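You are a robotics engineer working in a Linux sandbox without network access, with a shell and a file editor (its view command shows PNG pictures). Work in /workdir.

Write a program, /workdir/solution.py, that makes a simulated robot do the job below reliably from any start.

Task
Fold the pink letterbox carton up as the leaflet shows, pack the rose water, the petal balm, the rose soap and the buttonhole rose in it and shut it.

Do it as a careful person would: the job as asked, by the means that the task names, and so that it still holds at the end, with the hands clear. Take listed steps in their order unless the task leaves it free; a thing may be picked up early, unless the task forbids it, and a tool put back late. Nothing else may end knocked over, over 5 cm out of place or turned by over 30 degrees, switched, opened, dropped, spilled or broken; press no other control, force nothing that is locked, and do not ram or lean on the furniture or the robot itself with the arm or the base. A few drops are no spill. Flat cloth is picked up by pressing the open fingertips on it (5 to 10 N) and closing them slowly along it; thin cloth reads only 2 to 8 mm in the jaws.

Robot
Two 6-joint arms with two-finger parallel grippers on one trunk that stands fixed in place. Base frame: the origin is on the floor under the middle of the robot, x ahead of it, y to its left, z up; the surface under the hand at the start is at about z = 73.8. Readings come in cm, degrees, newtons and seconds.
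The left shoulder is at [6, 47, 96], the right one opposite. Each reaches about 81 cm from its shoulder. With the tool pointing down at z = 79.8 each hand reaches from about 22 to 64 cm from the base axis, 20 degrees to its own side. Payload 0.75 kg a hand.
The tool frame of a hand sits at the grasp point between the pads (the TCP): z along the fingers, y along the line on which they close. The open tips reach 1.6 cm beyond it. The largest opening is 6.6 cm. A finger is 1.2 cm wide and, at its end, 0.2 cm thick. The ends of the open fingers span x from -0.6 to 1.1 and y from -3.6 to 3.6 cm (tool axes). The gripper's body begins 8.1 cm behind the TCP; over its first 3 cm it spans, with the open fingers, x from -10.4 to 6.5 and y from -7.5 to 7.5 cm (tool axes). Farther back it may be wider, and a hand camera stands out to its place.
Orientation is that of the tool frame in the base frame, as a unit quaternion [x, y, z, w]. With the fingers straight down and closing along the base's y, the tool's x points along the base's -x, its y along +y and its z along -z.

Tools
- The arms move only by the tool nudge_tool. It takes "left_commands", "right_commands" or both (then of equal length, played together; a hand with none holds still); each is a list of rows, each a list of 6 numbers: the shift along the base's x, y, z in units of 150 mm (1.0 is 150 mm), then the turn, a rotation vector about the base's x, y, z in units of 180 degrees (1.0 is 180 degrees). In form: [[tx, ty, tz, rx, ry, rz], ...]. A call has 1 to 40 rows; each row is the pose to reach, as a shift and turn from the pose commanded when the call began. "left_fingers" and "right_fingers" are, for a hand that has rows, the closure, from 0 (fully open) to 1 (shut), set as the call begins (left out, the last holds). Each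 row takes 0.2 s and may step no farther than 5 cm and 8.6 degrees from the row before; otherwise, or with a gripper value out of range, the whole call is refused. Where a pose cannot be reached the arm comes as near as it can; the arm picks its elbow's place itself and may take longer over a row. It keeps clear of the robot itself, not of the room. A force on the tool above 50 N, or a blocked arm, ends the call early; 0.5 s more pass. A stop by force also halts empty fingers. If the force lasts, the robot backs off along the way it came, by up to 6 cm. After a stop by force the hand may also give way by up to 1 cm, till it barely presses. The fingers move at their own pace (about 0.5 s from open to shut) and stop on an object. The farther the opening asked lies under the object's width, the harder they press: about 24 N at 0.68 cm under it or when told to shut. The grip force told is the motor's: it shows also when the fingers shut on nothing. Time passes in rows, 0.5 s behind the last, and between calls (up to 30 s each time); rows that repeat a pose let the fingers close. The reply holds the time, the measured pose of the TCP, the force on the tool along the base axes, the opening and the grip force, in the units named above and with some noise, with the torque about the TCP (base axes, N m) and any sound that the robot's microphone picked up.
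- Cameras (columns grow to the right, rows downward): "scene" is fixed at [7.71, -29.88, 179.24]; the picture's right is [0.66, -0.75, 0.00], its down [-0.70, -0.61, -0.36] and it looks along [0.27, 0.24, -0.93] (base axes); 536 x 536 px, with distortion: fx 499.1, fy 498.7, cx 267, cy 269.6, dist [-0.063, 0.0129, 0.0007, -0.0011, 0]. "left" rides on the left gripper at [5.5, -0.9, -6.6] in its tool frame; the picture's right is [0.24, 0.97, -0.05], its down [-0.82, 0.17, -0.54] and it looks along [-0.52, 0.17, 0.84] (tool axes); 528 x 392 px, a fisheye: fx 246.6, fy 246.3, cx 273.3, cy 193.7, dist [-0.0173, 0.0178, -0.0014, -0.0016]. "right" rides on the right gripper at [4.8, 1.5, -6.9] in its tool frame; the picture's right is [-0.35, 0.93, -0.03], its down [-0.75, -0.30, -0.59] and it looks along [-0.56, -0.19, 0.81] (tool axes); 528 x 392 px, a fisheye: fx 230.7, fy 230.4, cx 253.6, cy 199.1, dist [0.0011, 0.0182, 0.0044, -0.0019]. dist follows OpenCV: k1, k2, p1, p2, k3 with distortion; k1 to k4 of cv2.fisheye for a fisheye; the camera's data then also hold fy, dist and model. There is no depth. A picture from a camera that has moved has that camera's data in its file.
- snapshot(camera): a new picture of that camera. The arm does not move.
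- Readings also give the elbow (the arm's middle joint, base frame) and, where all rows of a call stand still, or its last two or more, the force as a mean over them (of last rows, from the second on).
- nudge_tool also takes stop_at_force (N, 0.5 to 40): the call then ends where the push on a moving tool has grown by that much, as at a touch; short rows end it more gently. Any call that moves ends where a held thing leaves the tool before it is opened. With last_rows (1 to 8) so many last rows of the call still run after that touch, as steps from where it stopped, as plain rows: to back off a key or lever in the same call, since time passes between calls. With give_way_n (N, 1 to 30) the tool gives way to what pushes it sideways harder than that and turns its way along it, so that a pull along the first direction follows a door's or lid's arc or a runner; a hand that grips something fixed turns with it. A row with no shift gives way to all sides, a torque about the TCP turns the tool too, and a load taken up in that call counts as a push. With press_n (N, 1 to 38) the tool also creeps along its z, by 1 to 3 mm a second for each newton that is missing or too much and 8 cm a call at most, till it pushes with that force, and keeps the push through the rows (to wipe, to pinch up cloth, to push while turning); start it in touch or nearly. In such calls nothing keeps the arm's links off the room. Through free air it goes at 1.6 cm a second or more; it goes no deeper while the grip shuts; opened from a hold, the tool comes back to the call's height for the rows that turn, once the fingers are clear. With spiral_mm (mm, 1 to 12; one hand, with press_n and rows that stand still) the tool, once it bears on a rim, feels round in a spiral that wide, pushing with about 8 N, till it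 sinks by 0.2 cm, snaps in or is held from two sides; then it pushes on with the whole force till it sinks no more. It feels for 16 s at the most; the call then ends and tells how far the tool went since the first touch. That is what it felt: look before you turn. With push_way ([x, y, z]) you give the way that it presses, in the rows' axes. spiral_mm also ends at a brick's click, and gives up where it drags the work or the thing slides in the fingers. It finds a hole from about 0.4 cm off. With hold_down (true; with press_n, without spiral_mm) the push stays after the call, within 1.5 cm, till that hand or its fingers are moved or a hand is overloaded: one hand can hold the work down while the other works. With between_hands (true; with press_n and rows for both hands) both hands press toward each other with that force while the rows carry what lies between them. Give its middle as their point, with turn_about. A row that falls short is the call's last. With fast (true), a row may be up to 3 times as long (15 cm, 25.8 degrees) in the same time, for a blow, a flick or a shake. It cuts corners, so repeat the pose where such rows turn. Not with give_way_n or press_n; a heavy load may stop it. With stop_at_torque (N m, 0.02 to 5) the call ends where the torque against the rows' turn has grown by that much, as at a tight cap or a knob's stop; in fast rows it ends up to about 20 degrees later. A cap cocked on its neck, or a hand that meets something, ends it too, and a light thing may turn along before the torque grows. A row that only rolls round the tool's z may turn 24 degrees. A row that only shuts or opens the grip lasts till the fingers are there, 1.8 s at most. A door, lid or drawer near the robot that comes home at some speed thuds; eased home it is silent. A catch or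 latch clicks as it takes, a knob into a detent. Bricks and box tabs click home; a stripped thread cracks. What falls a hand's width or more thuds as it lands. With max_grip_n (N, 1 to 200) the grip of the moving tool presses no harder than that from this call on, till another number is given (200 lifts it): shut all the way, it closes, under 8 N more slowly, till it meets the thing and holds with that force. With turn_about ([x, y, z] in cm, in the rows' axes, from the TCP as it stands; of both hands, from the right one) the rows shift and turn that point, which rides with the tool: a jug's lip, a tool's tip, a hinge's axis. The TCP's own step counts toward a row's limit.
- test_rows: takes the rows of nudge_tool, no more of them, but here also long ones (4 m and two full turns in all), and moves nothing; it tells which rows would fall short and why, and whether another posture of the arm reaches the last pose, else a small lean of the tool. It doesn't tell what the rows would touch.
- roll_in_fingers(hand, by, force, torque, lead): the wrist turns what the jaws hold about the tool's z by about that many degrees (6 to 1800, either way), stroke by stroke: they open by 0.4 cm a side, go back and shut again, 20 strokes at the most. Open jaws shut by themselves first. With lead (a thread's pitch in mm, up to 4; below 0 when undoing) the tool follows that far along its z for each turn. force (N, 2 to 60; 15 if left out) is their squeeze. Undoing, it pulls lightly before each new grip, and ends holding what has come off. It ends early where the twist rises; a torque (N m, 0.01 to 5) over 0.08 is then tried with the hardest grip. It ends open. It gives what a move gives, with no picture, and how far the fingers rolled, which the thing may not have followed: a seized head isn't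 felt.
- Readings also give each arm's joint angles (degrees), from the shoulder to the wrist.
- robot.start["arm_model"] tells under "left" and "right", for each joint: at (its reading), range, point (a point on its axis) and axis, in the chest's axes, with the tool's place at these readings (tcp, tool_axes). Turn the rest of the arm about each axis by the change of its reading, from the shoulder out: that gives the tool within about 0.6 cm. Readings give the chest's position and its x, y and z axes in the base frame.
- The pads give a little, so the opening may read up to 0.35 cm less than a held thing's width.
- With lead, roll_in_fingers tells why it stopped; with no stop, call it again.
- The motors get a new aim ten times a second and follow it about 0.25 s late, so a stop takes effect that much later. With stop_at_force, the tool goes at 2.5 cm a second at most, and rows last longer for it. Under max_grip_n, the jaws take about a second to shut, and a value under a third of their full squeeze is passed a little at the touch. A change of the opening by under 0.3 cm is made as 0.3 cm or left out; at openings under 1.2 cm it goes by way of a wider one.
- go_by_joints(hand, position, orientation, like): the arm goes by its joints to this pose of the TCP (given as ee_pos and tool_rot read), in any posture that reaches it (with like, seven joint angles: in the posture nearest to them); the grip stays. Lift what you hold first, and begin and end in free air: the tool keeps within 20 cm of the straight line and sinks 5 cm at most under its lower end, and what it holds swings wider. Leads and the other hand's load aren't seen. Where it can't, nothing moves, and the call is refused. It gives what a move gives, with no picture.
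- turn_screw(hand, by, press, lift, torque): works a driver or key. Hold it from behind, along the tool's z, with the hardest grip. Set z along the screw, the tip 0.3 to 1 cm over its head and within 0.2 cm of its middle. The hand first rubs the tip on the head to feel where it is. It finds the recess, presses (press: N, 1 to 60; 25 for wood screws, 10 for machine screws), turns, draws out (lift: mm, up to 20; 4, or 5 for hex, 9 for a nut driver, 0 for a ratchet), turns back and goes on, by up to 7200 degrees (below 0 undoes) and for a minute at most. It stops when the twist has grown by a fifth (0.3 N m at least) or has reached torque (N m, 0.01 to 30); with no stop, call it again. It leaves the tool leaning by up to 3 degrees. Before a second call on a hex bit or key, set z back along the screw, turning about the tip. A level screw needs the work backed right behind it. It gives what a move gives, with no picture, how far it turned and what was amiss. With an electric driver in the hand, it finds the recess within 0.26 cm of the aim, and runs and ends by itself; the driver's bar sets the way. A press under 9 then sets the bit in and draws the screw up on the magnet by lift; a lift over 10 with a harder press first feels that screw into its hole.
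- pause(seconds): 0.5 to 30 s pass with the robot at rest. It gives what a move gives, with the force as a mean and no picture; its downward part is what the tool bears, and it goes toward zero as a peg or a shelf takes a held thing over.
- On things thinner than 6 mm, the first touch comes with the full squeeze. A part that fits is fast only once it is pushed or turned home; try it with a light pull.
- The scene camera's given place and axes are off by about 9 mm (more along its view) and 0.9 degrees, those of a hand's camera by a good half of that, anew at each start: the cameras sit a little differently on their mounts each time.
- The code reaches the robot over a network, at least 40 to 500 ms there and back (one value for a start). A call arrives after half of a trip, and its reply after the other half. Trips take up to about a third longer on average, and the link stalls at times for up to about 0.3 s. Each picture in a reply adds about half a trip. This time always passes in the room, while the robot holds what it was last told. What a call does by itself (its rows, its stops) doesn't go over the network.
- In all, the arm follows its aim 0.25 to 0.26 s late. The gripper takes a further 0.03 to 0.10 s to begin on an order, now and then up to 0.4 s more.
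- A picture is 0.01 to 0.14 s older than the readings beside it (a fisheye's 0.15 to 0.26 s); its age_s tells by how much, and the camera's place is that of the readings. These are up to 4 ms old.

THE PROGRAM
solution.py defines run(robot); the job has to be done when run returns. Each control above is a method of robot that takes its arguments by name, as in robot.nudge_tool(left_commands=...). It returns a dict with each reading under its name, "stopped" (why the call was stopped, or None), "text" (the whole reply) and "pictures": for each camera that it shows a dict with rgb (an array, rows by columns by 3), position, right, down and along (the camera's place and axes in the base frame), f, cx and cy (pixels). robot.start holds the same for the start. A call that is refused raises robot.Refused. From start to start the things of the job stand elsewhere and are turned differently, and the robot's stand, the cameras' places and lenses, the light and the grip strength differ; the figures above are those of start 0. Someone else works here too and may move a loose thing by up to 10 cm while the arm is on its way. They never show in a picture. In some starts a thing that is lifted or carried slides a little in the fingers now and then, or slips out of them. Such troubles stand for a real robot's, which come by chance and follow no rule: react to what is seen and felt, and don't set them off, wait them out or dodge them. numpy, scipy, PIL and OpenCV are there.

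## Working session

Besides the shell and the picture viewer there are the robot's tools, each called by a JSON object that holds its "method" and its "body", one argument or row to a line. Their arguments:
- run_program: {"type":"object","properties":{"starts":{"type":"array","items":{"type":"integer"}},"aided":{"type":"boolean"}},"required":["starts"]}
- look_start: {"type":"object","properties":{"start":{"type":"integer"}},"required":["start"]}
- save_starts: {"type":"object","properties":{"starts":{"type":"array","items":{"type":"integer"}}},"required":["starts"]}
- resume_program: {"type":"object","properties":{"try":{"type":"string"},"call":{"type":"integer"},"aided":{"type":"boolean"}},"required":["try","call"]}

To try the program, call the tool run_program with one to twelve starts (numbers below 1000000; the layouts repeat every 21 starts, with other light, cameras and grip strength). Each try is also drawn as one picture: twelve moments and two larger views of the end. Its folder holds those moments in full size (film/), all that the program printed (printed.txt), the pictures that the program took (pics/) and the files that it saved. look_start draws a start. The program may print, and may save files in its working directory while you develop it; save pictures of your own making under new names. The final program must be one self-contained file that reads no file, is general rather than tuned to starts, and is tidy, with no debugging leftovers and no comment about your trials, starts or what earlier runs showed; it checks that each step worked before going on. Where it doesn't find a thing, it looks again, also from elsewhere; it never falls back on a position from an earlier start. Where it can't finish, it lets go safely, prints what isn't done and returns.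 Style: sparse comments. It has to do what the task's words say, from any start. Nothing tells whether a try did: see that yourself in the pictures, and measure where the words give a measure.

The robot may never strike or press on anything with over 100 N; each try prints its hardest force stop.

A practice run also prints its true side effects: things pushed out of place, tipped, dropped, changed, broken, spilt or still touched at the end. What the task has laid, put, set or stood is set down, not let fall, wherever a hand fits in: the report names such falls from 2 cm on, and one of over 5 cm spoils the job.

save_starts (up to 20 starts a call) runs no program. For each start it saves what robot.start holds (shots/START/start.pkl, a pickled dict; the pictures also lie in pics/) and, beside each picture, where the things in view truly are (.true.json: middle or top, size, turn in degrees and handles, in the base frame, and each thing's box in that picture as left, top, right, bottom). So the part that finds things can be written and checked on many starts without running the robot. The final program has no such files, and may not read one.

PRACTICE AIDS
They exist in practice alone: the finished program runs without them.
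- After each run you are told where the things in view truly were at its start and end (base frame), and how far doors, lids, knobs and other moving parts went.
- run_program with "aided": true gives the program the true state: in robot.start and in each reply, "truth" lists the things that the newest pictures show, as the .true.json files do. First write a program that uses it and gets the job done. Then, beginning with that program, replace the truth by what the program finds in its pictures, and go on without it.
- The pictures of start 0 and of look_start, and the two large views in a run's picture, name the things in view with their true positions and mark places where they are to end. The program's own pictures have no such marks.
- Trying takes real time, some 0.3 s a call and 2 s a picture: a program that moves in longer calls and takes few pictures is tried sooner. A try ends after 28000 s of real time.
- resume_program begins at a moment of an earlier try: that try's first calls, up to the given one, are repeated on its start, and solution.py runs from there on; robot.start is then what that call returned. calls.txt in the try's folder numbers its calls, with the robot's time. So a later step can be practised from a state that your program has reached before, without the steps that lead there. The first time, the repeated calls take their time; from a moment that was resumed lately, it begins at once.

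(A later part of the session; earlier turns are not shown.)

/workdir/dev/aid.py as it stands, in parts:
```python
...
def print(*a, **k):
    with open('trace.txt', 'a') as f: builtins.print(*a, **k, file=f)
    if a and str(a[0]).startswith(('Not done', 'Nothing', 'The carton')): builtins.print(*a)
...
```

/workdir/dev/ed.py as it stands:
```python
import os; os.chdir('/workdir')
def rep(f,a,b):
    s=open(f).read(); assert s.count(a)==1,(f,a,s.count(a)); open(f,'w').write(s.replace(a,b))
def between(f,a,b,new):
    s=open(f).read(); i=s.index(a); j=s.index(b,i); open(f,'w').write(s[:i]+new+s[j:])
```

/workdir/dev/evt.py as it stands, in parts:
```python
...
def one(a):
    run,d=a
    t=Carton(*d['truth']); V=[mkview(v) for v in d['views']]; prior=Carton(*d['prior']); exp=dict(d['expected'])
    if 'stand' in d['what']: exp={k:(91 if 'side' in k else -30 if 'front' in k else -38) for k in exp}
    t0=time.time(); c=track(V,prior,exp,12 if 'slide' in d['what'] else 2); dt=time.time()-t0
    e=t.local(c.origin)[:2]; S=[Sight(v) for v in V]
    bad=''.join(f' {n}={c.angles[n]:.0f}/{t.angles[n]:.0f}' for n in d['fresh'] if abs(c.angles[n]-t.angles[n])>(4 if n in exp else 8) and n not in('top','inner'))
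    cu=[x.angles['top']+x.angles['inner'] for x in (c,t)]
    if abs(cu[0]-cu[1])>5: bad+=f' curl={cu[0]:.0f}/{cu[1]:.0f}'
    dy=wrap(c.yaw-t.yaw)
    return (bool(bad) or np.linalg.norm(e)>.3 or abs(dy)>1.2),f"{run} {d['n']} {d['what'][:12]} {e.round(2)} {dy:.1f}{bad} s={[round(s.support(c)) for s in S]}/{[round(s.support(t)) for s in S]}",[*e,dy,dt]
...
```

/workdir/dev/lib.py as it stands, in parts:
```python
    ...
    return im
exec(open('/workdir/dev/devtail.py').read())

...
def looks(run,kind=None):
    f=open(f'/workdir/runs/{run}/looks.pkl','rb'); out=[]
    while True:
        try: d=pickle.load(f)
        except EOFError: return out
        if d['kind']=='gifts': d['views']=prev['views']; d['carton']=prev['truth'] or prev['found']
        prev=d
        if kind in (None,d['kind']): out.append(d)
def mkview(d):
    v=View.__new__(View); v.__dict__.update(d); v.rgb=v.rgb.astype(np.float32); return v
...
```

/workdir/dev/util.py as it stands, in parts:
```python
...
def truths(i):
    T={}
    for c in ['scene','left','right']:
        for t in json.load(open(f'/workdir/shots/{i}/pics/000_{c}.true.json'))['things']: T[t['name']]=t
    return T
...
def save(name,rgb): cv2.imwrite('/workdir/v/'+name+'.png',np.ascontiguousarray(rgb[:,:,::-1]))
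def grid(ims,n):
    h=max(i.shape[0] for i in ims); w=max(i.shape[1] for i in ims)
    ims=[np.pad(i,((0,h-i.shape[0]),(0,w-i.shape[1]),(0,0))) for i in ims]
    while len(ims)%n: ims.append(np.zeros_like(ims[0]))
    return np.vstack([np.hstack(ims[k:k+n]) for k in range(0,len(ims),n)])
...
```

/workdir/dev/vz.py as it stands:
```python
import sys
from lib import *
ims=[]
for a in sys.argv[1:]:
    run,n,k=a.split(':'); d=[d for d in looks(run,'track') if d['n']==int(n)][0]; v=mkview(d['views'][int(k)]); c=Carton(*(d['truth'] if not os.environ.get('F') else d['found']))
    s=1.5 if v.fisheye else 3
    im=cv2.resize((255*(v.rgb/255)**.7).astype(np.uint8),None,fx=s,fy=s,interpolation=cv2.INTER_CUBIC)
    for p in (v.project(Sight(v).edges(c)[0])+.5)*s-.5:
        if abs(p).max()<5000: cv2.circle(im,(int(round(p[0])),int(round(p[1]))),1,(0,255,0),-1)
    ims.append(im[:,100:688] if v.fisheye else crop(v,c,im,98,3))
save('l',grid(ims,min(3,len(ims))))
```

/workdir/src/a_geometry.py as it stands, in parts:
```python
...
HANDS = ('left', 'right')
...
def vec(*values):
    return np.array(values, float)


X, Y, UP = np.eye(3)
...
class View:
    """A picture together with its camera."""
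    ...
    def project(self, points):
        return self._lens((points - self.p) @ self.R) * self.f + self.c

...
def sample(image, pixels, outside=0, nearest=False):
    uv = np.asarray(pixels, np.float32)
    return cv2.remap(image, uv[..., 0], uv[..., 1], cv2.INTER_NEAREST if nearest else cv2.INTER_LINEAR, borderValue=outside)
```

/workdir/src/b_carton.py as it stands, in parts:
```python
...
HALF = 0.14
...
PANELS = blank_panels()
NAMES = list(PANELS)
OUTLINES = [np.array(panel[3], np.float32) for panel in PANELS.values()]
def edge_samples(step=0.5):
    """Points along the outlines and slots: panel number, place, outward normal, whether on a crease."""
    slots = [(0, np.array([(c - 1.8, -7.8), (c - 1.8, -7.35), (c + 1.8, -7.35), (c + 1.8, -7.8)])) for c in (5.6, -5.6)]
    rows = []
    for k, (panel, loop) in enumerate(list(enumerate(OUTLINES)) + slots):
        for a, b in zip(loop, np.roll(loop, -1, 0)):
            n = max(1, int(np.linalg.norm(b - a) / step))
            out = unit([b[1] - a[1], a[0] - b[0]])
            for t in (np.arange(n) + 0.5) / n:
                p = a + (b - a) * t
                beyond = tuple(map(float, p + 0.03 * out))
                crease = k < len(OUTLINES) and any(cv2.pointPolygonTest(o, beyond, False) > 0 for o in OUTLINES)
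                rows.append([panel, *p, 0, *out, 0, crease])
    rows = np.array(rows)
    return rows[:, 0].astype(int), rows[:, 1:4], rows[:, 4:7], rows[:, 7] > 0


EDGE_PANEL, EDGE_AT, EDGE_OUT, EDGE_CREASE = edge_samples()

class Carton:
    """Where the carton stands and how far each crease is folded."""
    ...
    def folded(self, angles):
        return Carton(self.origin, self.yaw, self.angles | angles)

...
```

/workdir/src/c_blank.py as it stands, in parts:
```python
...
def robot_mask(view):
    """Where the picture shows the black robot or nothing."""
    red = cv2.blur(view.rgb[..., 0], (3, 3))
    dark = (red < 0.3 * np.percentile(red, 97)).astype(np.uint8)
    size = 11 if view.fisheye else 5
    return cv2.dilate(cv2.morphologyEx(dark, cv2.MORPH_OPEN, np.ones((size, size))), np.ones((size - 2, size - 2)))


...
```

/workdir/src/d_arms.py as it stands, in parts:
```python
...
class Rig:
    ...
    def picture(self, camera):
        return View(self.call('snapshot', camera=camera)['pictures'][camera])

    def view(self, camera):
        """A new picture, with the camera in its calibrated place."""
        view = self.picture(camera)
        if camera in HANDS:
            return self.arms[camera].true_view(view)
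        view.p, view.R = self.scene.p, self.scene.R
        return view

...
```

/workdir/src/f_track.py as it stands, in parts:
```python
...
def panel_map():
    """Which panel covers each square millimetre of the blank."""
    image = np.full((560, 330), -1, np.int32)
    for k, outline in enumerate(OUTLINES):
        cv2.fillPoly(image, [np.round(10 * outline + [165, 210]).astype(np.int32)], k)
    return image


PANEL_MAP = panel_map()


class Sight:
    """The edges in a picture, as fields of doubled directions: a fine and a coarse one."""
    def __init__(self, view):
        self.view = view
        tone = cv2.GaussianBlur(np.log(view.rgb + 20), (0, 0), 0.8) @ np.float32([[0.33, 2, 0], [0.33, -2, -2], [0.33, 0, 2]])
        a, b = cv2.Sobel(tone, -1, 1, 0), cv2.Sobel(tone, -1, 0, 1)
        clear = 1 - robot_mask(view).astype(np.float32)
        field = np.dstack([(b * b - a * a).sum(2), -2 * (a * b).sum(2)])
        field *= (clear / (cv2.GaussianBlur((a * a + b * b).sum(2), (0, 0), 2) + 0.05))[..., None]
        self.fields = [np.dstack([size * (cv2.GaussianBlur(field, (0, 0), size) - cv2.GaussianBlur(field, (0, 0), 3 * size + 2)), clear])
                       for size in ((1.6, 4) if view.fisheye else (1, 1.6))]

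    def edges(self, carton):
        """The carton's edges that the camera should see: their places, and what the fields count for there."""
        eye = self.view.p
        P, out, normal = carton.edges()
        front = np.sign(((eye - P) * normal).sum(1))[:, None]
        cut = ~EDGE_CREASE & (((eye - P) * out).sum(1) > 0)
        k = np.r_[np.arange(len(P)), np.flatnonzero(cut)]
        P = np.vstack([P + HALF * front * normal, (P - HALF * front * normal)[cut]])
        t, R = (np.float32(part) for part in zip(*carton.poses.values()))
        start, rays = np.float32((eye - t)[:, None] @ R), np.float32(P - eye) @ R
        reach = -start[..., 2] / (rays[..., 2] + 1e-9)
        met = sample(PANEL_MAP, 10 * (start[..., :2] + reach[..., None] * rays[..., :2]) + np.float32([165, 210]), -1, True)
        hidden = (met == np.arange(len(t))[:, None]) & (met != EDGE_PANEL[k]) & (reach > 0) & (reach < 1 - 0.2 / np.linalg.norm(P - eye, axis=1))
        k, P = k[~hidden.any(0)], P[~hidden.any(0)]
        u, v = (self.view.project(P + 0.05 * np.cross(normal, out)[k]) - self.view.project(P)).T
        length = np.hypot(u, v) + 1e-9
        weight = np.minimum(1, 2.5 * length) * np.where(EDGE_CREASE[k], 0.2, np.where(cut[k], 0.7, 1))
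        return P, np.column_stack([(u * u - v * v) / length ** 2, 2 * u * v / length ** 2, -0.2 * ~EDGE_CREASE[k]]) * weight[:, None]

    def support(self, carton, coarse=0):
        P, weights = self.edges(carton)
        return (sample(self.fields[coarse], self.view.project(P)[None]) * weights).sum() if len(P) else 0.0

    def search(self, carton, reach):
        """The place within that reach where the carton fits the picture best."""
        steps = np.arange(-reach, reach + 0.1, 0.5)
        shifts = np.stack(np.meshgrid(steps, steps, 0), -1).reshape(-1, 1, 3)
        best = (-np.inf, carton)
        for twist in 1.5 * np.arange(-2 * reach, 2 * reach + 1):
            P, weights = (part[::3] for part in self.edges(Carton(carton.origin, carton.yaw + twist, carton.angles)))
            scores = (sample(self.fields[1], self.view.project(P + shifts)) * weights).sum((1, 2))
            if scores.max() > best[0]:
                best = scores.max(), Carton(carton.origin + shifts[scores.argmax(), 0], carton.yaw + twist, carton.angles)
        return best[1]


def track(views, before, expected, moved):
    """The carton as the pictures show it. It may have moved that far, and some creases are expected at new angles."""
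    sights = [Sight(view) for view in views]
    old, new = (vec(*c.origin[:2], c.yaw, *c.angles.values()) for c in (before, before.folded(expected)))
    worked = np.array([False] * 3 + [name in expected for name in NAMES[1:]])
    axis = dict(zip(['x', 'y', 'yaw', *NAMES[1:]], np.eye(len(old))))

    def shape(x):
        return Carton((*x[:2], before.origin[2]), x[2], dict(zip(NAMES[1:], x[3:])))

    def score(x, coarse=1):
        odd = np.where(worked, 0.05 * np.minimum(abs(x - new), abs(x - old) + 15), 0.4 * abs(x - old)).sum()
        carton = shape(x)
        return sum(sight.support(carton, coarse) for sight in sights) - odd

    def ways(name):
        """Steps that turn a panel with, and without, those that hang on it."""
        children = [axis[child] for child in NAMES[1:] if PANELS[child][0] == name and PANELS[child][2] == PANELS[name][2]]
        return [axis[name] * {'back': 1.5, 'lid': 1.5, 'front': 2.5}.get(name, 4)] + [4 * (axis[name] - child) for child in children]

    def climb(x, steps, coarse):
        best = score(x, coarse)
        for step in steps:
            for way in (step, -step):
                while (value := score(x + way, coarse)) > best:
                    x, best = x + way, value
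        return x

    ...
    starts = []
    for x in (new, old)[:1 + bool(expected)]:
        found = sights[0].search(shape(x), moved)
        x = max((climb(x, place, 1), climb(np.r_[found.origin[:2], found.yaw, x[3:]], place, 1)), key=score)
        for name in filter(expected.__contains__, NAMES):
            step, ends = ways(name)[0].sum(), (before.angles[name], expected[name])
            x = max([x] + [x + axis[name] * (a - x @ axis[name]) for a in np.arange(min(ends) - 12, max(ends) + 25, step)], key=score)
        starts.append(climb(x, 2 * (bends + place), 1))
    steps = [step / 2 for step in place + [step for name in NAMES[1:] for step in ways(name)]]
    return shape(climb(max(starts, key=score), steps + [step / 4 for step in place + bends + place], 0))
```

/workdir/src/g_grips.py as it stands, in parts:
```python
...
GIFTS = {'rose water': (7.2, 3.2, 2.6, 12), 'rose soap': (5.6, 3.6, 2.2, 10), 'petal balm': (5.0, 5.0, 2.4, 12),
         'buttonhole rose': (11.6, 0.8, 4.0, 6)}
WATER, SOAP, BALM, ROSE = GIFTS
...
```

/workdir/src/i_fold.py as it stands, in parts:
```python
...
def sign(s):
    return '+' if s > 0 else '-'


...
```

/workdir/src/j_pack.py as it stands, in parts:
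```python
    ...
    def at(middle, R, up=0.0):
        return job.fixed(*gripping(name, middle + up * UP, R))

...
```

View /workdir/v/l.png

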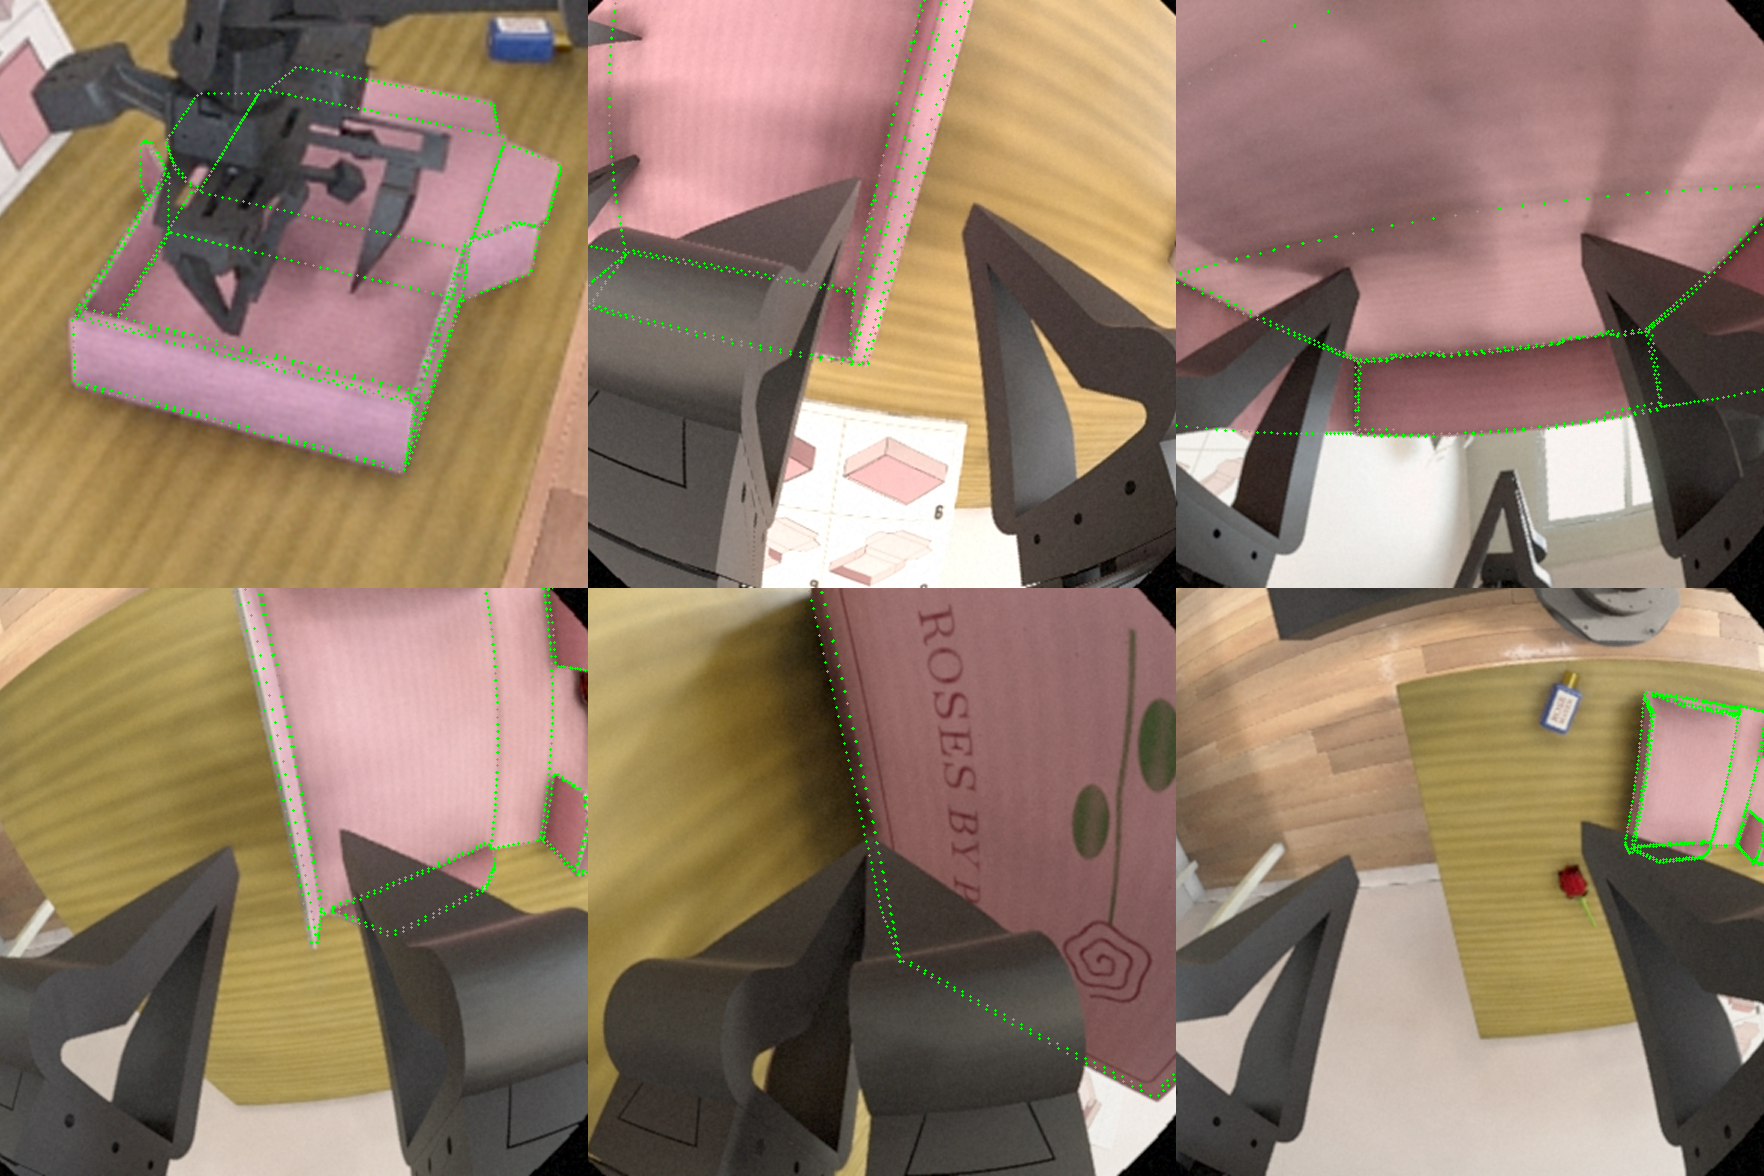

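```bash
cd /workdir && python3 - <<'E'
import sys; sys.path.insert(0,'/workdir/dev')
from ed import *
f='src/b_carton.py'
rep(f,"outward normal, whether on a crease.","outward normal and the panel beyond, if any.")
rep(f,"""                crease = k < len(OUTLINES) and any(cv2.pointPolygonTest(o, beyond, False) > 0 for o in OUTLINES)
                rows.append([panel, *p, 0, *out, 0, crease])""","""                others = [i for i, o in enumerate(OUTLINES) if k < len(OUTLINES) and cv2.pointPolygonTest(o, beyond, False) > 0]
                rows.append([panel, *p, 0, *out, 0, max(others, default=-1)])""")
rep(f,"rows[:, 7] > 0","rows[:, 7].astype(int)")
rep(f,"EDGE_OUT, EDGE_CREASE = edge_samples()","EDGE_OUT, EDGE_BEYOND = edge_samples()\nEDGE_CREASE = EDGE_BEYOND >= 0")
f='src/f_track.py'
between(f,"        front = np.sign(","        t, R = (np.float32",'''        t, R = (np.float32(part) for part in zip(*carton.poses.values()))
        start, along = np.float32((eye - t)[:, None] @ R), np.cross(normal, out)
        facing = np.sign(start[:, 0, 2])
        cut = ~EDGE_CREASE & (((eye - P) * out).sum(1) > 0)
        brow = EDGE_CREASE & (facing[EDGE_PANEL] != facing[EDGE_BEYOND])
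        aside = np.cross(along, eye - P)
        face = HALF * facing[EDGE_PANEL, None] * np.where(brow[:, None], aside / np.linalg.norm(aside, axis=1, keepdims=True), normal)
        k, P = np.r_[np.arange(len(P)), np.flatnonzero(cut)], np.vstack([P + face, (P - face)[cut]])
@@''')
between(f,"@@","        reach = -start","        rays = np.float32(P - eye) @ R\n")
rep(f,"0.05 * np.cross(normal, out)[k]","0.05 * along[k]")
rep(f,"np.where(EDGE_CREASE[k], 0.2, np.where(cut[k], 0.7, 1))","np.select([brow[k], EDGE_CREASE[k], cut[k]], [0.5, 0.15, 0.7], 1)")
between(f,"    def score(x","    def ways",'''    def score(x, coarse=1):
        carton = shape(x)
        odd = 0.05 * np.minimum(abs(x - new), abs(x - old) + 15).sum()
        for names, (low, high) in LIMITS.items():
            angle = sum(carton.angles[name] for name in names)
            odd += 10 * max(0, low - angle, angle - high)
        return sum(sight.support(carton, coarse) for sight in sights) - odd

''')
rep(f,"    worked = np.array([False] * 3 + [name in expected for name in NAMES[1:]])\n","")
rep(f,"PANEL_MAP = panel_map()\n","""PANEL_MAP = panel_map()
LIMITS = {('front',): (0, 90), ('top',): (0, 90), ('inner',): (0, 120), ('top', 'inner'): (0, 180), ('back',): (0, 89),
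          ('back', 'lid'): (0, 181), ('side+',): (0, 110), ('side-',): (0, 110)}
""")
between(f,"    steps = [step / 2","\n\n\n","    return shape(climb(max(starts, key=score), [step / n for n in (2, 4) for step in place + bends + place], 0))")
rep('dev/evt.py',"    t0=time.time()","    if 'front ear' in d['what']: exp['side'+list(exp)[0][-1]]=85\n    if 'lock' in d['what']: prior=prior.folded({k:v for k,v in exp.items() if k[-1] in '+-'}); exp={k:v for k,v in exp.items() if k[-1] not in '+-'}\n    t0=time.time()")
E
cd dev && export OMP_NUM_THREADS=1 OPENBLAS_NUM_THREADS=1 && time python3 evt.py '07[4-9]*'
```

```text
075_start1 110 stand a side [0.19 0.01] -0.1 back ear-=22/-1 s=[127, 157, 60]/[123, 119, 45]
075_start1 133 stand a side [ 0.3  -0.05] -0.0 back ear+=3/-13 s=[91, 117, 48]/[86, 96, 31]
075_start1 173 lock the fro [ 0.32 -0.14] -0.0 s=[98, 81, 42]/[82, 80, 20]
075_start11 131 stand a side [0.02 0.07] -0.1 back ear+=-1/-11 s=[83, 116, 74]/[90, 121, 71]
075_start11 188 lock the fro [-0.11  0.02] -0.1 side+=79/89 side-=75/89 s=[43, 57, 109]/[72, 73, 71]
075_start11 210 make room [ 0.   -0.31] 0.2 s=[56, 58, 108]/[45, 48, 100]
075_start11 256 raise the ba [0.04 0.1 ] 0.1 lid=22/27 flap=6/-1 s=[102, 36, 168]/[104, 31, 162]
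075_start11 295 crease a win [-0.03  0.19] 0.0 wing+=106/95 s=[57, 45, 166]/[62, 44, 149]
075_start11 302  [ 0.05 -0.31] 0.3 s=[48, 58, 143]/[39, 47, 142]
075_start11 371 push the bac [0.08 0.06] 0.3 back=47/39 s=[66, 39, 12]/[78, 34, 2]
075_start11 380  [-0.03 -0.71] -0.1 lid=77/70 flap=60/67 back ear+=95/107 back=85/92 back ear-=92/107 front=90/41 curl=180/102 s=[30, 62, 60]/[43, 71, 69]
075_start11 389  [0.06 0.17] -0.3 lid=77/50 flap=74/43 back ear+=107/88 back=82/49 back ear-=107/88 s=[39, 82, 30]/[75, 137, 40]
075_start11 397  [-0.06 -0.23] -0.5 lid=78/72 flap=37/43 back ear+=88/104 back=87/92 back ear-=88/106 s=[51, 82, 8]/[47, 67, 64]
075_start11 406  [0.06 0.3 ] -0.6 lid=73/53 flap=48/40 back ear+=104/88 back=82/51 back ear-=106/88 s=[42, 66, 58]/[74, 134, 42]
075_start11 414  [-0.07 -0.38] 0.5 lid=76/72 flap=57/40 back ear+=88/105 back=87/92 back ear-=88/106 s=[51, 86, 25]/[51, 71, 66]
075_start11 423  [0.02 0.25] -0.1 lid=72/53 flap=49/39 back ear+=105/88 back=82/52 back ear-=106/88 s=[34, 68, 56]/[76, 142, 48]
075_start11 431  [-0.04 -0.37] 0.3 lid=79/70 back ear+=88/104 back=84/92 back ear-=88/106 s=[44, 79, 33]/[43, 64, 69]
075_start11 440  [0.02 0.28] 0.1 lid=71/53 flap=47/39 back ear+=104/88 back=83/52 back ear-=106/88 s=[39, 68, 50]/[81, 139, 52]
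075_start13 209 lock the fro [0.2  0.13] 0.4 front=36/51 curl=121/101 s=[98, 81, 43]/[98, 97, 89]
075_start4 134 stand a side [-0.    0.08] -0.1 back ear+=4/-12 front ear+=1/-4 s=[102, 135, 78]/[106, 147, 71]
075_start4 180 lock the fro [0.15 0.03] 0.1 front=45/51 s=[80, 111, 114]/[77, 143, 167]
077_start0 196 lock the fro [ 0.   -0.01] 0.0 curl=186/179 s=[79, 73, 46]/[89, 85, 38]
077_start0 320 crease a win [-0.05  0.12] -1.0 wing-=113/90 s=[44, 42, 60]/[49, 73, 29]
077_start0 326 crease a win [-0.05  0.03] 0.1 wing+=98/90 s=[50, 73, 128]/[54, 78, 122]
077_start0 397 push the bac [-0.05  0.  ] -0.1 lid=26/31 s=[89, 58, 24]/[90, 59, 10]
077_start0 415  [0.04 0.06] 0.2 flap=68/87 s=[48, 172, 69]/[49, 142, 62]
077_start1 135 stand a side [ 0.08 -0.01] 0.0 front ear+=-23/-35 s=[104, 159, 32]/[99, 155, 27]
077_start11 48 make room [ 0.1 -0.3] 0.2 s=[83, 76, 101]/[76, 62, 90]
077_start11 182 lock the fro [-0.04 -0.14] -0.1 curl=91/179 s=[82, 49, 101]/[77, 63, 81]
077_start11 210 make room [-0.   -0.31] 0.0 s=[62, 62, 107]/[55, 52, 93]
077_start11 256 raise the ba [0.02 0.11] 0.0 flap=4/-1 s=[103, 45, 184]/[106, 41, 182]
077_start11 283 bend the fla [0.01 0.17] 0.1 lid=2/8 flap=75/69 s=[52, 41, 140]/[77, 36, 115]
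077_start11 295 crease a win [-0.09  0.16] -0.3 wing+=106/95 s=[59, 37, 175]/[65, 40, 163]
077_start11 302  [-0.02 -0.36] -0.2 s=[45, 60, 149]/[39, 54, 146]
077_start11 360 lift the lid [-0.04  0.08] 0.0 lid=11/19 s=[66, 46, 115]/[67, 41, 98]
077_start11 367 push the bac [0.08 0.05] 0.6 lid=26/32 s=[72, 47, 14]/[78, 38, 6]
077_start11 385  [-0.06 -0.1 ] -0.2 flap=65/88 s=[61, 137, 173]/[76, 101, 140]
077_start13 170 lock the fro [-0.83 -0.51] -2.1 back=0/13 front=43/69 curl=73/118 s=[11, -11, -37]/[-19, -17, -48]
077_start13 188 lock the fro [-0.01  0.13] -0.0 lid=12/-2 front=73/38 curl=180/87 s=[20, 87, 104]/[82, 156, 147]
079_start1 173 lock the fro [0.19 0.03] 0.4 front=86/51 curl=97/118 s=[75, 22, 66]/[101, 101, 15]
239 rms [0.11 0.12 0.24 1.72] median [0.05 0.06 0.12 1.08]
real	2m57.333s
user	5m15.575s
sys	0m19.201s
```

```bash
cd /workdir && python3 - <<'E'
import sys; sys.path.insert(0,'/workdir/dev')
from ed import *
f='src/f_track.py'
between(f,"        u, v = (self.view.project","    def search",'''        pixels = self.view.project(P)
        u, v = 10 * (self.view.project(P + 0.05 * along[k]) - pixels).T
        length, strength = np.hypot(u, v) + 1e-9, np.select([brow[k], EDGE_CREASE[k], cut[k]], [0.5, 0.15, 0.7], 1)
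        weight = strength * np.minimum(1, length / 4) / self.crowding(pixels, strength * np.minimum(length, 6))
        return P, np.column_stack([(u * u - v * v) / length ** 2, 2 * u * v / length ** 2, -0.2 * ~EDGE_CREASE[k]]) * weight[:, None]

    def crowding(self, pixels, lengths):
        """How many of the model's edges fall on the same line of the picture."""
        size = 2.5 if self.view.fisheye else 1.5
        cells = np.clip(pixels / size, -5, 400)
        cells -= cells.min(0, initial=400) // 1 - 3
        image = np.zeros(cells.max(0, initial=0).astype(int)[::-1] + 5, np.float32)
        np.add.at(image, tuple(np.round(cells).astype(int).T[::-1]), lengths * 2.5 / size)
        return np.maximum(1, sample(cv2.GaussianBlur(image, (5, 5), 1), np.vstack([cells, (0, 0)])[None])[0, :-1])

    def support(self, carton, coarse=0, offset=0):
        P, weights = self.edges(carton)
        return (sample(self.fields[coarse], self.view.project(P)[None] + offset) * weights).sum() if len(P) else 0.0

''')
between(f,"def track(","\n\n\n",'''def track(views, trust, before, outcomes, moved):
    """The carton as the pictures show it. It may have moved that far; the outcomes list likely angles of the creases just worked."""
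    def state(c):
        return vec(*c.origin[:2], c.yaw, *c.angles.values(), *np.zeros(6))

    def shape(x):
        return Carton((*x[:2], before.origin[2]), x[2], dict(zip(NAMES[1:], x[3:])))

    def score(x, coarse=1):
        carton = shape(x)
        odd = 0.05 * np.minimum(abs(x - new), abs(x - old) + 15).sum() + 1.5 * (x[-6:] ** 2) @ [3, 3, 1, 1, 1, 1]
        for names, (low, high) in LIMITS.items():
            angle = sum(carton.angles[name] for name in names)
            odd += 10 * max(0, low - angle, angle - high)
        return sum(w * sight.support(carton, coarse, offset) for w, sight, offset in zip(trust, sights, x[-6:].reshape(3, 2))) - odd

    def ways(name):
        """Steps that turn a panel with, and without, the one that hangs on it."""
        children = [axis[child] for child in worked if PANELS[child][0] == name and PANELS[child][2] == PANELS[name][2]]
        return [axis[name] * {'back': 1.5, 'lid': 1.5, 'front': 2.5}.get(name, 4)] + [4 * (axis[name] - child) for child in children]

    def climb(x, steps, coarse):
        best = score(x, coarse)
        for step in steps:
            for way in (step, -step):
                while (value := score(x + way, coarse)) > best:
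                    x, best = x + way, value
        return x

    sights, worked = [Sight(view) for view in views], [name for name in NAMES if name in outcomes[0]]
    old, new = state(before), state(before.folded(outcomes[0]))
    steps = np.eye(len(old))
    axis = dict(zip(NAMES[1:], steps[3:]))
    place, bends, fits = [0.25 * steps[0], 0.25 * steps[1], 0.8 * steps[2]], [step for name in worked for step in ways(name)], []
    for x in [state(before.folded(outcomes[0] | outcome)) for outcome in outcomes] + [old] * bool(worked):
        x = max((climb(start, place, 1) for start in (x, state(sights[0].search(shape(x), moved)))), key=score)
        fits.append(climb(x, 2 * (bends + place), 1))
        for name in worked:
            now, ends = x @ axis[name], (old @ axis[name], new @ axis[name])
            x = max([x] + [x + axis[name] * (a - now) for a in np.arange(min(ends) - 12, max(ends) + 25, 3) if abs(a - now) < 50], key=score)
        fits.append(climb(x, 2 * (bends + place), 1))
    return shape(climb(max(fits, key=score), [step / n for n in (2, 4) for step in [*place, *2 * steps[-6:], *bends, *place]], 0))''')
rep('dev/evt.py',"c=track(V,prior,exp,","c=track(V,[1]+[.4 if d['arms'][h][0][0][2]<prior.origin[2]+5.5 else 1 for h in HANDS],prior,[exp]+[{'front':51,'top':52,'inner':50}]*('lock' in d['what'])+[{'back':50,'lid':52,'flap':45}]*(exp.get('lid')==92),")
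rep('dev/evt.py',"and n not in('top','inner'))","and n not in('top','inner') and n in exp)")
E
cd dev && export OMP_NUM_THREADS=1 OPENBLAS_NUM_THREADS=1 && time python3 evt.py '07[4-9]*'
```

```text
075_start1 110 stand a side [0.19 0.01] -0.1 back ear-=-6/-1 s=[114, 121, 46]/[107, 98, 42]
075_start1 133 stand a side [ 0.24 -0.05] -0.0 front ear+=-30/-4 s=[88, 105, 37]/[78, 82, 29]
075_start11 88 stand a side [-0.08 -0.04] 0.1 back ear-=-1/-7 s=[88, 94, 74]/[89, 103, 73]
075_start11 195 make room [-0.05 -0.34] -0.0 s=[53, 54, 80]/[41, 44, 74]
075_start11 210 make room [-0.06 -0.31] 0.0 s=[52, 51, 81]/[41, 42, 73]
075_start11 295 crease a win [-0.09  0.18] -0.3 wing+=107/95 s=[54, 40, 146]/[58, 43, 131]
075_start11 302  [-0.01 -0.32] 0.3 s=[45, 50, 116]/[37, 42, 117]
075_start11 364 lift the lid [-0.04  0.09] 0.0 lid=12/17 s=[60, 39, 117]/[60, 34, 104]
075_start11 371 push the bac [-0.01 -0.27] -0.5 back=46/39 s=[78, 19, 10]/[70, 32, 2]
075_start11 380  [ 0.04 -0.76] -0.1 lid=76/70 flap=61/67 back=86/92 curl=180/102 s=[27, 50, 38]/[39, 71, 66]
075_start11 397  [-0.1  -0.36] 0.5 lid=76/72 flap=50/43 back=87/92 s=[43, 77, 21]/[42, 66, 62]
075_start11 414  [ 0.03 -0.23] -0.3 flap=66/40 s=[41, 70, 24]/[45, 70, 63]
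075_start11 423  [-0.01  0.37] -0.2 s=[53, 69, 51]/[66, 127, 47]
075_start11 431  [-0.02 -0.43] -0.3 lid=76/70 back=86/92 s=[41, 73, 26]/[38, 63, 66]
075_start11 440  [0.06 0.35] 0.1 lid=49/53 s=[56, 68, 52]/[71, 125, 51]
075_start13 209 lock the fro [ 0.07 -0.31] 0.0 s=[70, 95, 62]/[89, 87, 78]
077_start0 326 crease a win [-0.11  0.03] -0.3 wing+=100/90 s=[43, 69, 104]/[48, 73, 106]
077_start0 390 lift the lid [0.08 0.05] -0.1 lid=13/18 s=[59, 42, 80]/[62, 57, 32]
077_start1 77 slide the ca [0.4  0.15] 0.0 s=[108, 65, 110]/[131, 110, 8]
077_start1 135 stand a side [ 0.14 -0.01] 0.0 front ear+=-27/-35 s=[98, 144, 32]/[92, 139, 24]
077_start11 82 stand a side [-0.08 -0.06] 0.0 back ear-=-32/-37 s=[97, 122, 74]/[96, 135, 73]
077_start11 210 make room [-0.06 -0.31] -0.2 s=[59, 55, 88]/[52, 47, 78]
077_start11 295 crease a win [-0.09  0.16] -0.3 wing+=107/95 s=[55, 35, 151]/[61, 39, 145]
077_start11 302  [-0.08 -0.37] -0.2 s=[43, 52, 119]/[36, 48, 119]
077_start13 155 lift the fro [0.07 0.08] 0.2 front=44/38 curl=16/26 s=[105, 88, 92]/[103, 95, 114]
077_start13 170 lock the fro [-0.95 -0.7 ] -2.3 front=27/69 curl=21/118 s=[18, -9, -27]/[-16, -16, -37]
077_start13 188 lock the fro [0. 0.] -0.0 front=75/38 curl=180/87 s=[19, 63, 82]/[72, 140, 123]
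077_start4 187 lock the fro [0.06 0.18] 0.2 front=44/51 curl=102/94 s=[102, 80, 49]/[98, 97, 87]
079_start1 173 lock the fro [0.14 0.16] 0.0 front=47/51 s=[92, 81, 32]/[91, 97, 6]
239 rms [0.11 0.13 0.22 2.23] median [0.05 0.05 0.09 1.63]
real	4m13.876s
user	7m39.476s
sys	0m19.178s
```

```bash
cd /workdir/dev && python3 vz.py 077_start11:295:2 077_start0:326:2 077_start0:320:2
```

```text
(no output)
```

View /workdir/v/l.png

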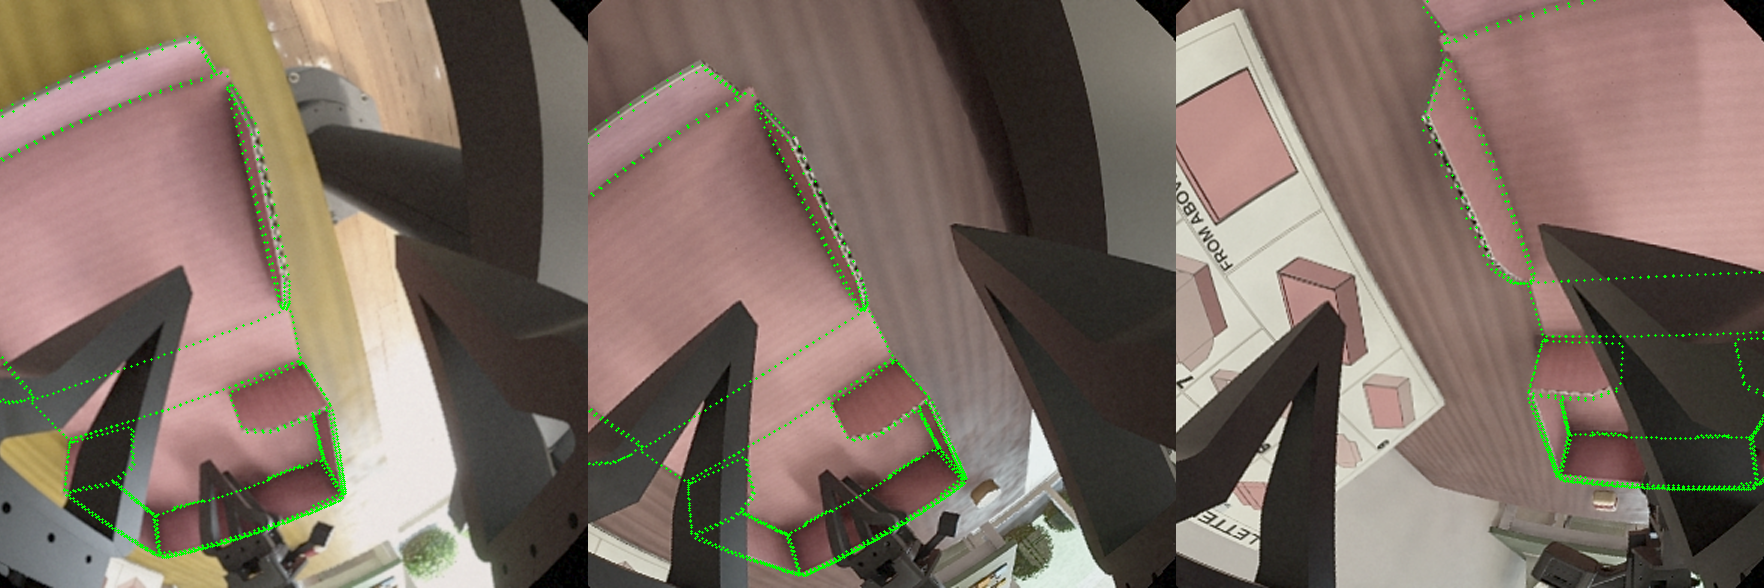

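```bash
cd /workdir && python3 - <<'E'
import sys; sys.path.insert(0,'/workdir/dev')
from ed import *
f='src/f_track.py'
rep(f,"np.select([brow[k], EDGE_CREASE[k], cut[k]], [0.5, 0.15, 0.7], 1)","np.select([brow, bent, EDGE_CREASE, cut], [0.5, 0.35, 0.1, 0.7], 1)[k]")
rep(f,"        aside = np.cross","        bent = EDGE_CREASE & ((normal * R[EDGE_BEYOND, :, 2]).sum(1) < 0.75)\n        aside = np.cross")
between(f,"        a, b = cv2.Sobel(tone","        self.fields =",'''        a, b = cv2.Sobel(tone, -1, 1, 0), cv2.Sobel(tone, -1, 0, 1)
        clear = 1 - robot_mask(view).astype(np.float32)
        field = np.dstack([(b * b - a * a).sum(2), -2 * (a * b).sum(2), (a * a + b * b).sum(2)])
        field *= (clear / (cv2.GaussianBlur(field[..., 2], (0, 0), 2) + 0.05))[..., None]
''')
rep(f,"2 * u * v / length ** 2, -0.2","2 * u * v / length ** 2, 0.5 * cut[k], -0.2")
E
cd dev && export OMP_NUM_THREADS=1 OPENBLAS_NUM_THREADS=1 && time python3 evt.py '07[4-9]*' '^(?!(380|397|414|431) |.*(make|pack))'
```

```text
074_start8 96 stand a side [-0.14  0.14] 0.2 back ear+=-11/-7 s=[152, 75, 116]/[149, 82, 114]
075_start1 161 lift the fro [0.25 0.05] 0.3 front=42/38 curl=21/30 s=[127, 126, 44]/[112, 123, 31]
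075_start1 173 lock the fro [ 0.32 -0.08] -0.0 s=[115, 100, 23]/[96, 90, 33]
075_start1 188 lock the fro [0.19 0.02] -0.1 front=47/51 s=[90, 164, 129]/[72, 158, 73]
075_start1 208 lock the fro [0.2  0.02] -0.3 front=47/51 s=[84, 143, 128]/[68, 153, 76]
075_start11 88 stand a side [-0.08 -0.04] 0.1 back ear-=-2/-7 s=[130, 119, 82]/[133, 129, 80]
075_start11 256 raise the ba [-0.12 -0.17] -0.5 flap=8/-1 s=[129, 23, 152]/[113, 46, 158]
075_start11 265 bend a wing  [0.01 0.13] -0.2 back=42/37 s=[98, 46, 172]/[110, 43, 163]
075_start11 423  [-0.01  0.37] -0.2 lid=48/53 flap=44/39 s=[67, 107, 51]/[87, 173, 47]
075_start11 440  [0.06 0.35] -0.1 s=[68, 110, 56]/[92, 167, 51]
075_start13 209 lock the fro [ 0.07 -0.31] 0.2 s=[97, 107, 90]/[119, 102, 110]
077_start0 390 lift the lid [ 0.15 -0.  ] -0.1 lid=14/18 s=[73, 54, 109]/[82, 73, 45]
077_start1 135 stand a side [ 0.07 -0.07] 0.0 front ear+=-29/-35 s=[124, 198, 34]/[118, 186, 30]
077_start11 256 raise the ba [-0.09 -0.03] -0.2 flap=8/-1 s=[129, 44, 156]/[118, 60, 162]
077_start11 302  [-0.08 -0.37] -0.2 s=[54, 59, 141]/[48, 58, 143]
077_start13 155 lift the fro [0.07 0.08] -0.0 front=47/38 curl=11/26 s=[146, 113, 105]/[143, 130, 133]
077_start13 170 lock the fro [-1.26 -0.72] -3.1 front=81/69 curl=96/118 s=[39, 1, -31]/[-17, -16, -37]
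077_start13 188 lock the fro [-0.13  0.06] -0.0 front=72/38 curl=180/87 s=[23, 85, 113]/[100, 175, 180]
192 rms [0.13 0.11 0.28 2.28] median [0.06 0.05 0.1  1.58]
real	3m35.598s
user	6m30.629s
sys	0m17.471s
```

```bash
cd /workdir
cd dev && cat > vg.py <<'E'
from lib import *
rows={n:[] for n in GIFTS}
for i in range(21):
    T=truths(i); v=View(start(i)['pictures']['scene'])
    for n in GIFTS:
        im=np.zeros((84,84,3),np.uint8)
        if n in T:
            u=v.project(vec(*T[n]['centre'])); s=np.linspace(-1,1,84)*(34 if n==ROSE else 24)
            im=sample(v.rgb,np.stack(np.meshgrid(u[0]+s,u[1]+s),-1)).astype(np.uint8)
        rows[n].append(im)
save('l',np.vstack([np.hstack(r) for r in rows.values()]))
print({k:v for k,v in truths(0)[ROSE].items()})
for i in range(21): print(i,View(start(i)['pictures']['scene']).p.round(),[(T[n].get('tilt'),round(T[n]['centre'][2]-T['pink letterbox carton']['centre'][2]+.14,1)) for T in [truths(i)] for n in GIFTS if n in T],end='; ')
E
python3 vg.py
```

```text
{'name': 'buttonhole rose', 'centre': [46.5, -42.0, 76.5], 'size': [4.0, 11.8, 4.2], 'yaw': -131.0, 'tilt': 22, 'foot_top_z': [72.4, 80.7], 'box': [143, 162, 167, 213]}
0 [  8. -30. 179.] [(0, 1.2), (0, 1.1), (0, 1.2), (22, 2.7)]; 1 [ 12.   1. 182.] [(0, 1.2), (0, 1.1), (0, 1.3), (77, 2.2)]; 2 [  3.  -6. 174.] [(0, 1.2), (0, 1.0), (0, 1.1), (22, 2.5)]; 3 [ 26.  98. 210.] [(0, 1.2), (0, 1.1), (0, 1.2), (21, 2.6)]; 4 [  1. -29. 212.] [(0, 1.1), (0, 1.0), (0, 1.1), (21, 2.5)]; 5 [ 18.   1. 183.] [(0, 1.3), (0, 1.1), (0, 1.2), (22, 2.6)]; 6 [ -1.  -0. 182.] [(0, 1.2), (0, 1.0), (0, 1.2), (22, 2.5)]; 7 [ 15. -29. 185.] [(0, 1.2), (0, 1.1), (0, 1.2), (22, 2.5)]; 8 [ 10.   5. 180.] [(0, 1.2), (0, 1.1), (0, 1.2), (24, 2.5)]; 9 [  7.   6. 177.] [(0, 1.2), (0, 1.0), (0, 1.0),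 (22, 2.7)]; 10 [ 16.  13. 171.] [(0, 1.4), (0, 1.1), (0, 1.1), (24, 2.8)]; 11 [ 26.  78. 138.] [(0, 1.4), (0, 1.2), (0, 1.3), (131, 1.6)]; 12 [ 19.   1. 182.] [(0, 1.2), (0, 1.1), (0, 1.1), (78, 2.1)]; 13 [  6. -15. 178.] [(0, 1.4), (0, 1.0), (0, 1.3), (23, 2.8)]; 14 [ 23.  -3. 182.] [(0, 1.3), (0, 1.1), (0, 1.2), (105, 2.0)]; 15 [ -1. -22. 210.] [(0, 1.2), (0, 1.1), (0, 1.2), (23, 2.9)]; 16 [ 25. -32. 180.] [(0, 1.4), (0, 1.1), (0, 1.2), (23, 2.9)]; 17 [ 20.   5. 187.] [(0, 1.2), (0, 1.1), (0, 1.2), (24, 2.8)]; 18 [ -3.  79. 227.] [(0, 1.1), (0, 1.1), (0, 1.2), (78, 2.1)]; 19 [ 11.  -3. 209.] [(0, 1.2), (0, 1.2), (0, 1.3), (22, 2.7)]; 20 [  2.  -2. 218.] [(0, 1.2), (0, 1.1), (0, 1.2), (105, 1.8)]; 
```

View /workdir/v/l.png

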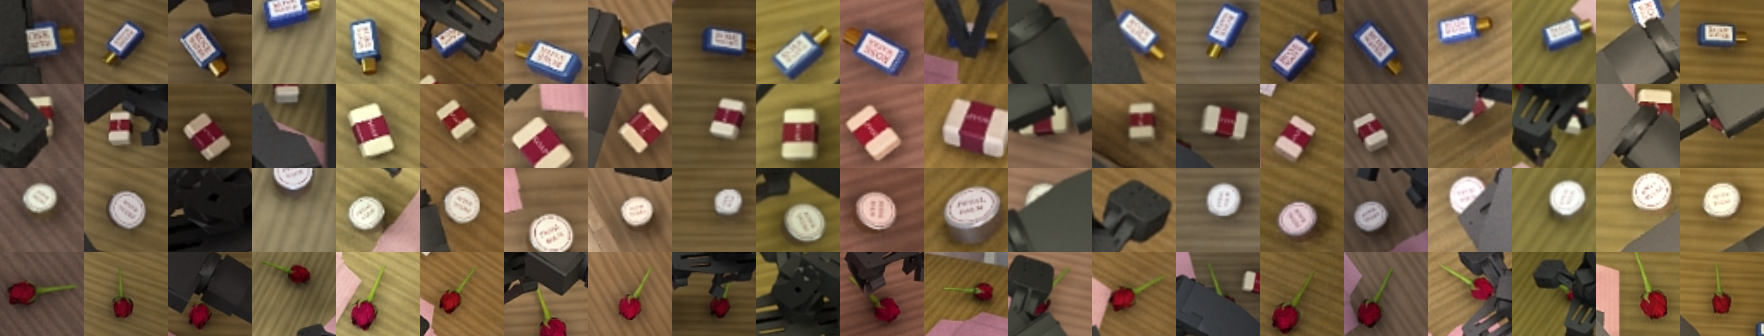

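```bash
cd /workdir/dev && cat > vc.py <<'E'
from lib import *
ims=[]
for run in '074_start8 077_start0 077_start1 077_start11 077_start13 077_start4 077_start6'.split():
    for d in looks(run,'close'):
        v=mkview(d['views'][0]); im=v.rgb.astype(np.uint8).copy(); u=v.project(d['truth'][0]+2.3*UP).astype(int)
        cv2.circle(im,tuple(u.tolist()),2,(0,255,255),-1); ims.append((d['name'],im[10:230,150:370]))
ims.sort(key=lambda a:a[0])
top=grid([i for _,i in ims],8)
B=[]
for run,n in (('077_start0',378),('077_start11',348)):
    d=[d for d in looks(run,'track') if d['n']==n][0]; c=Carton(*d['truth'])
    for v in map(mkview,d['views']):
        u=np.clip(v.project(c.origin),[73,55],[450,330]); B.append(sample(v.rgb,np.stack(np.meshgrid(u[0]+np.linspace(-73,73,293),u[1]+np.linspace(-55,55,220)),-1)).astype(np.uint8))
B=np.hstack(B); save('l',np.vstack([top[:,:B.shape[1]],B]))
E
python3 vc.py
```

```text
(no output)
```

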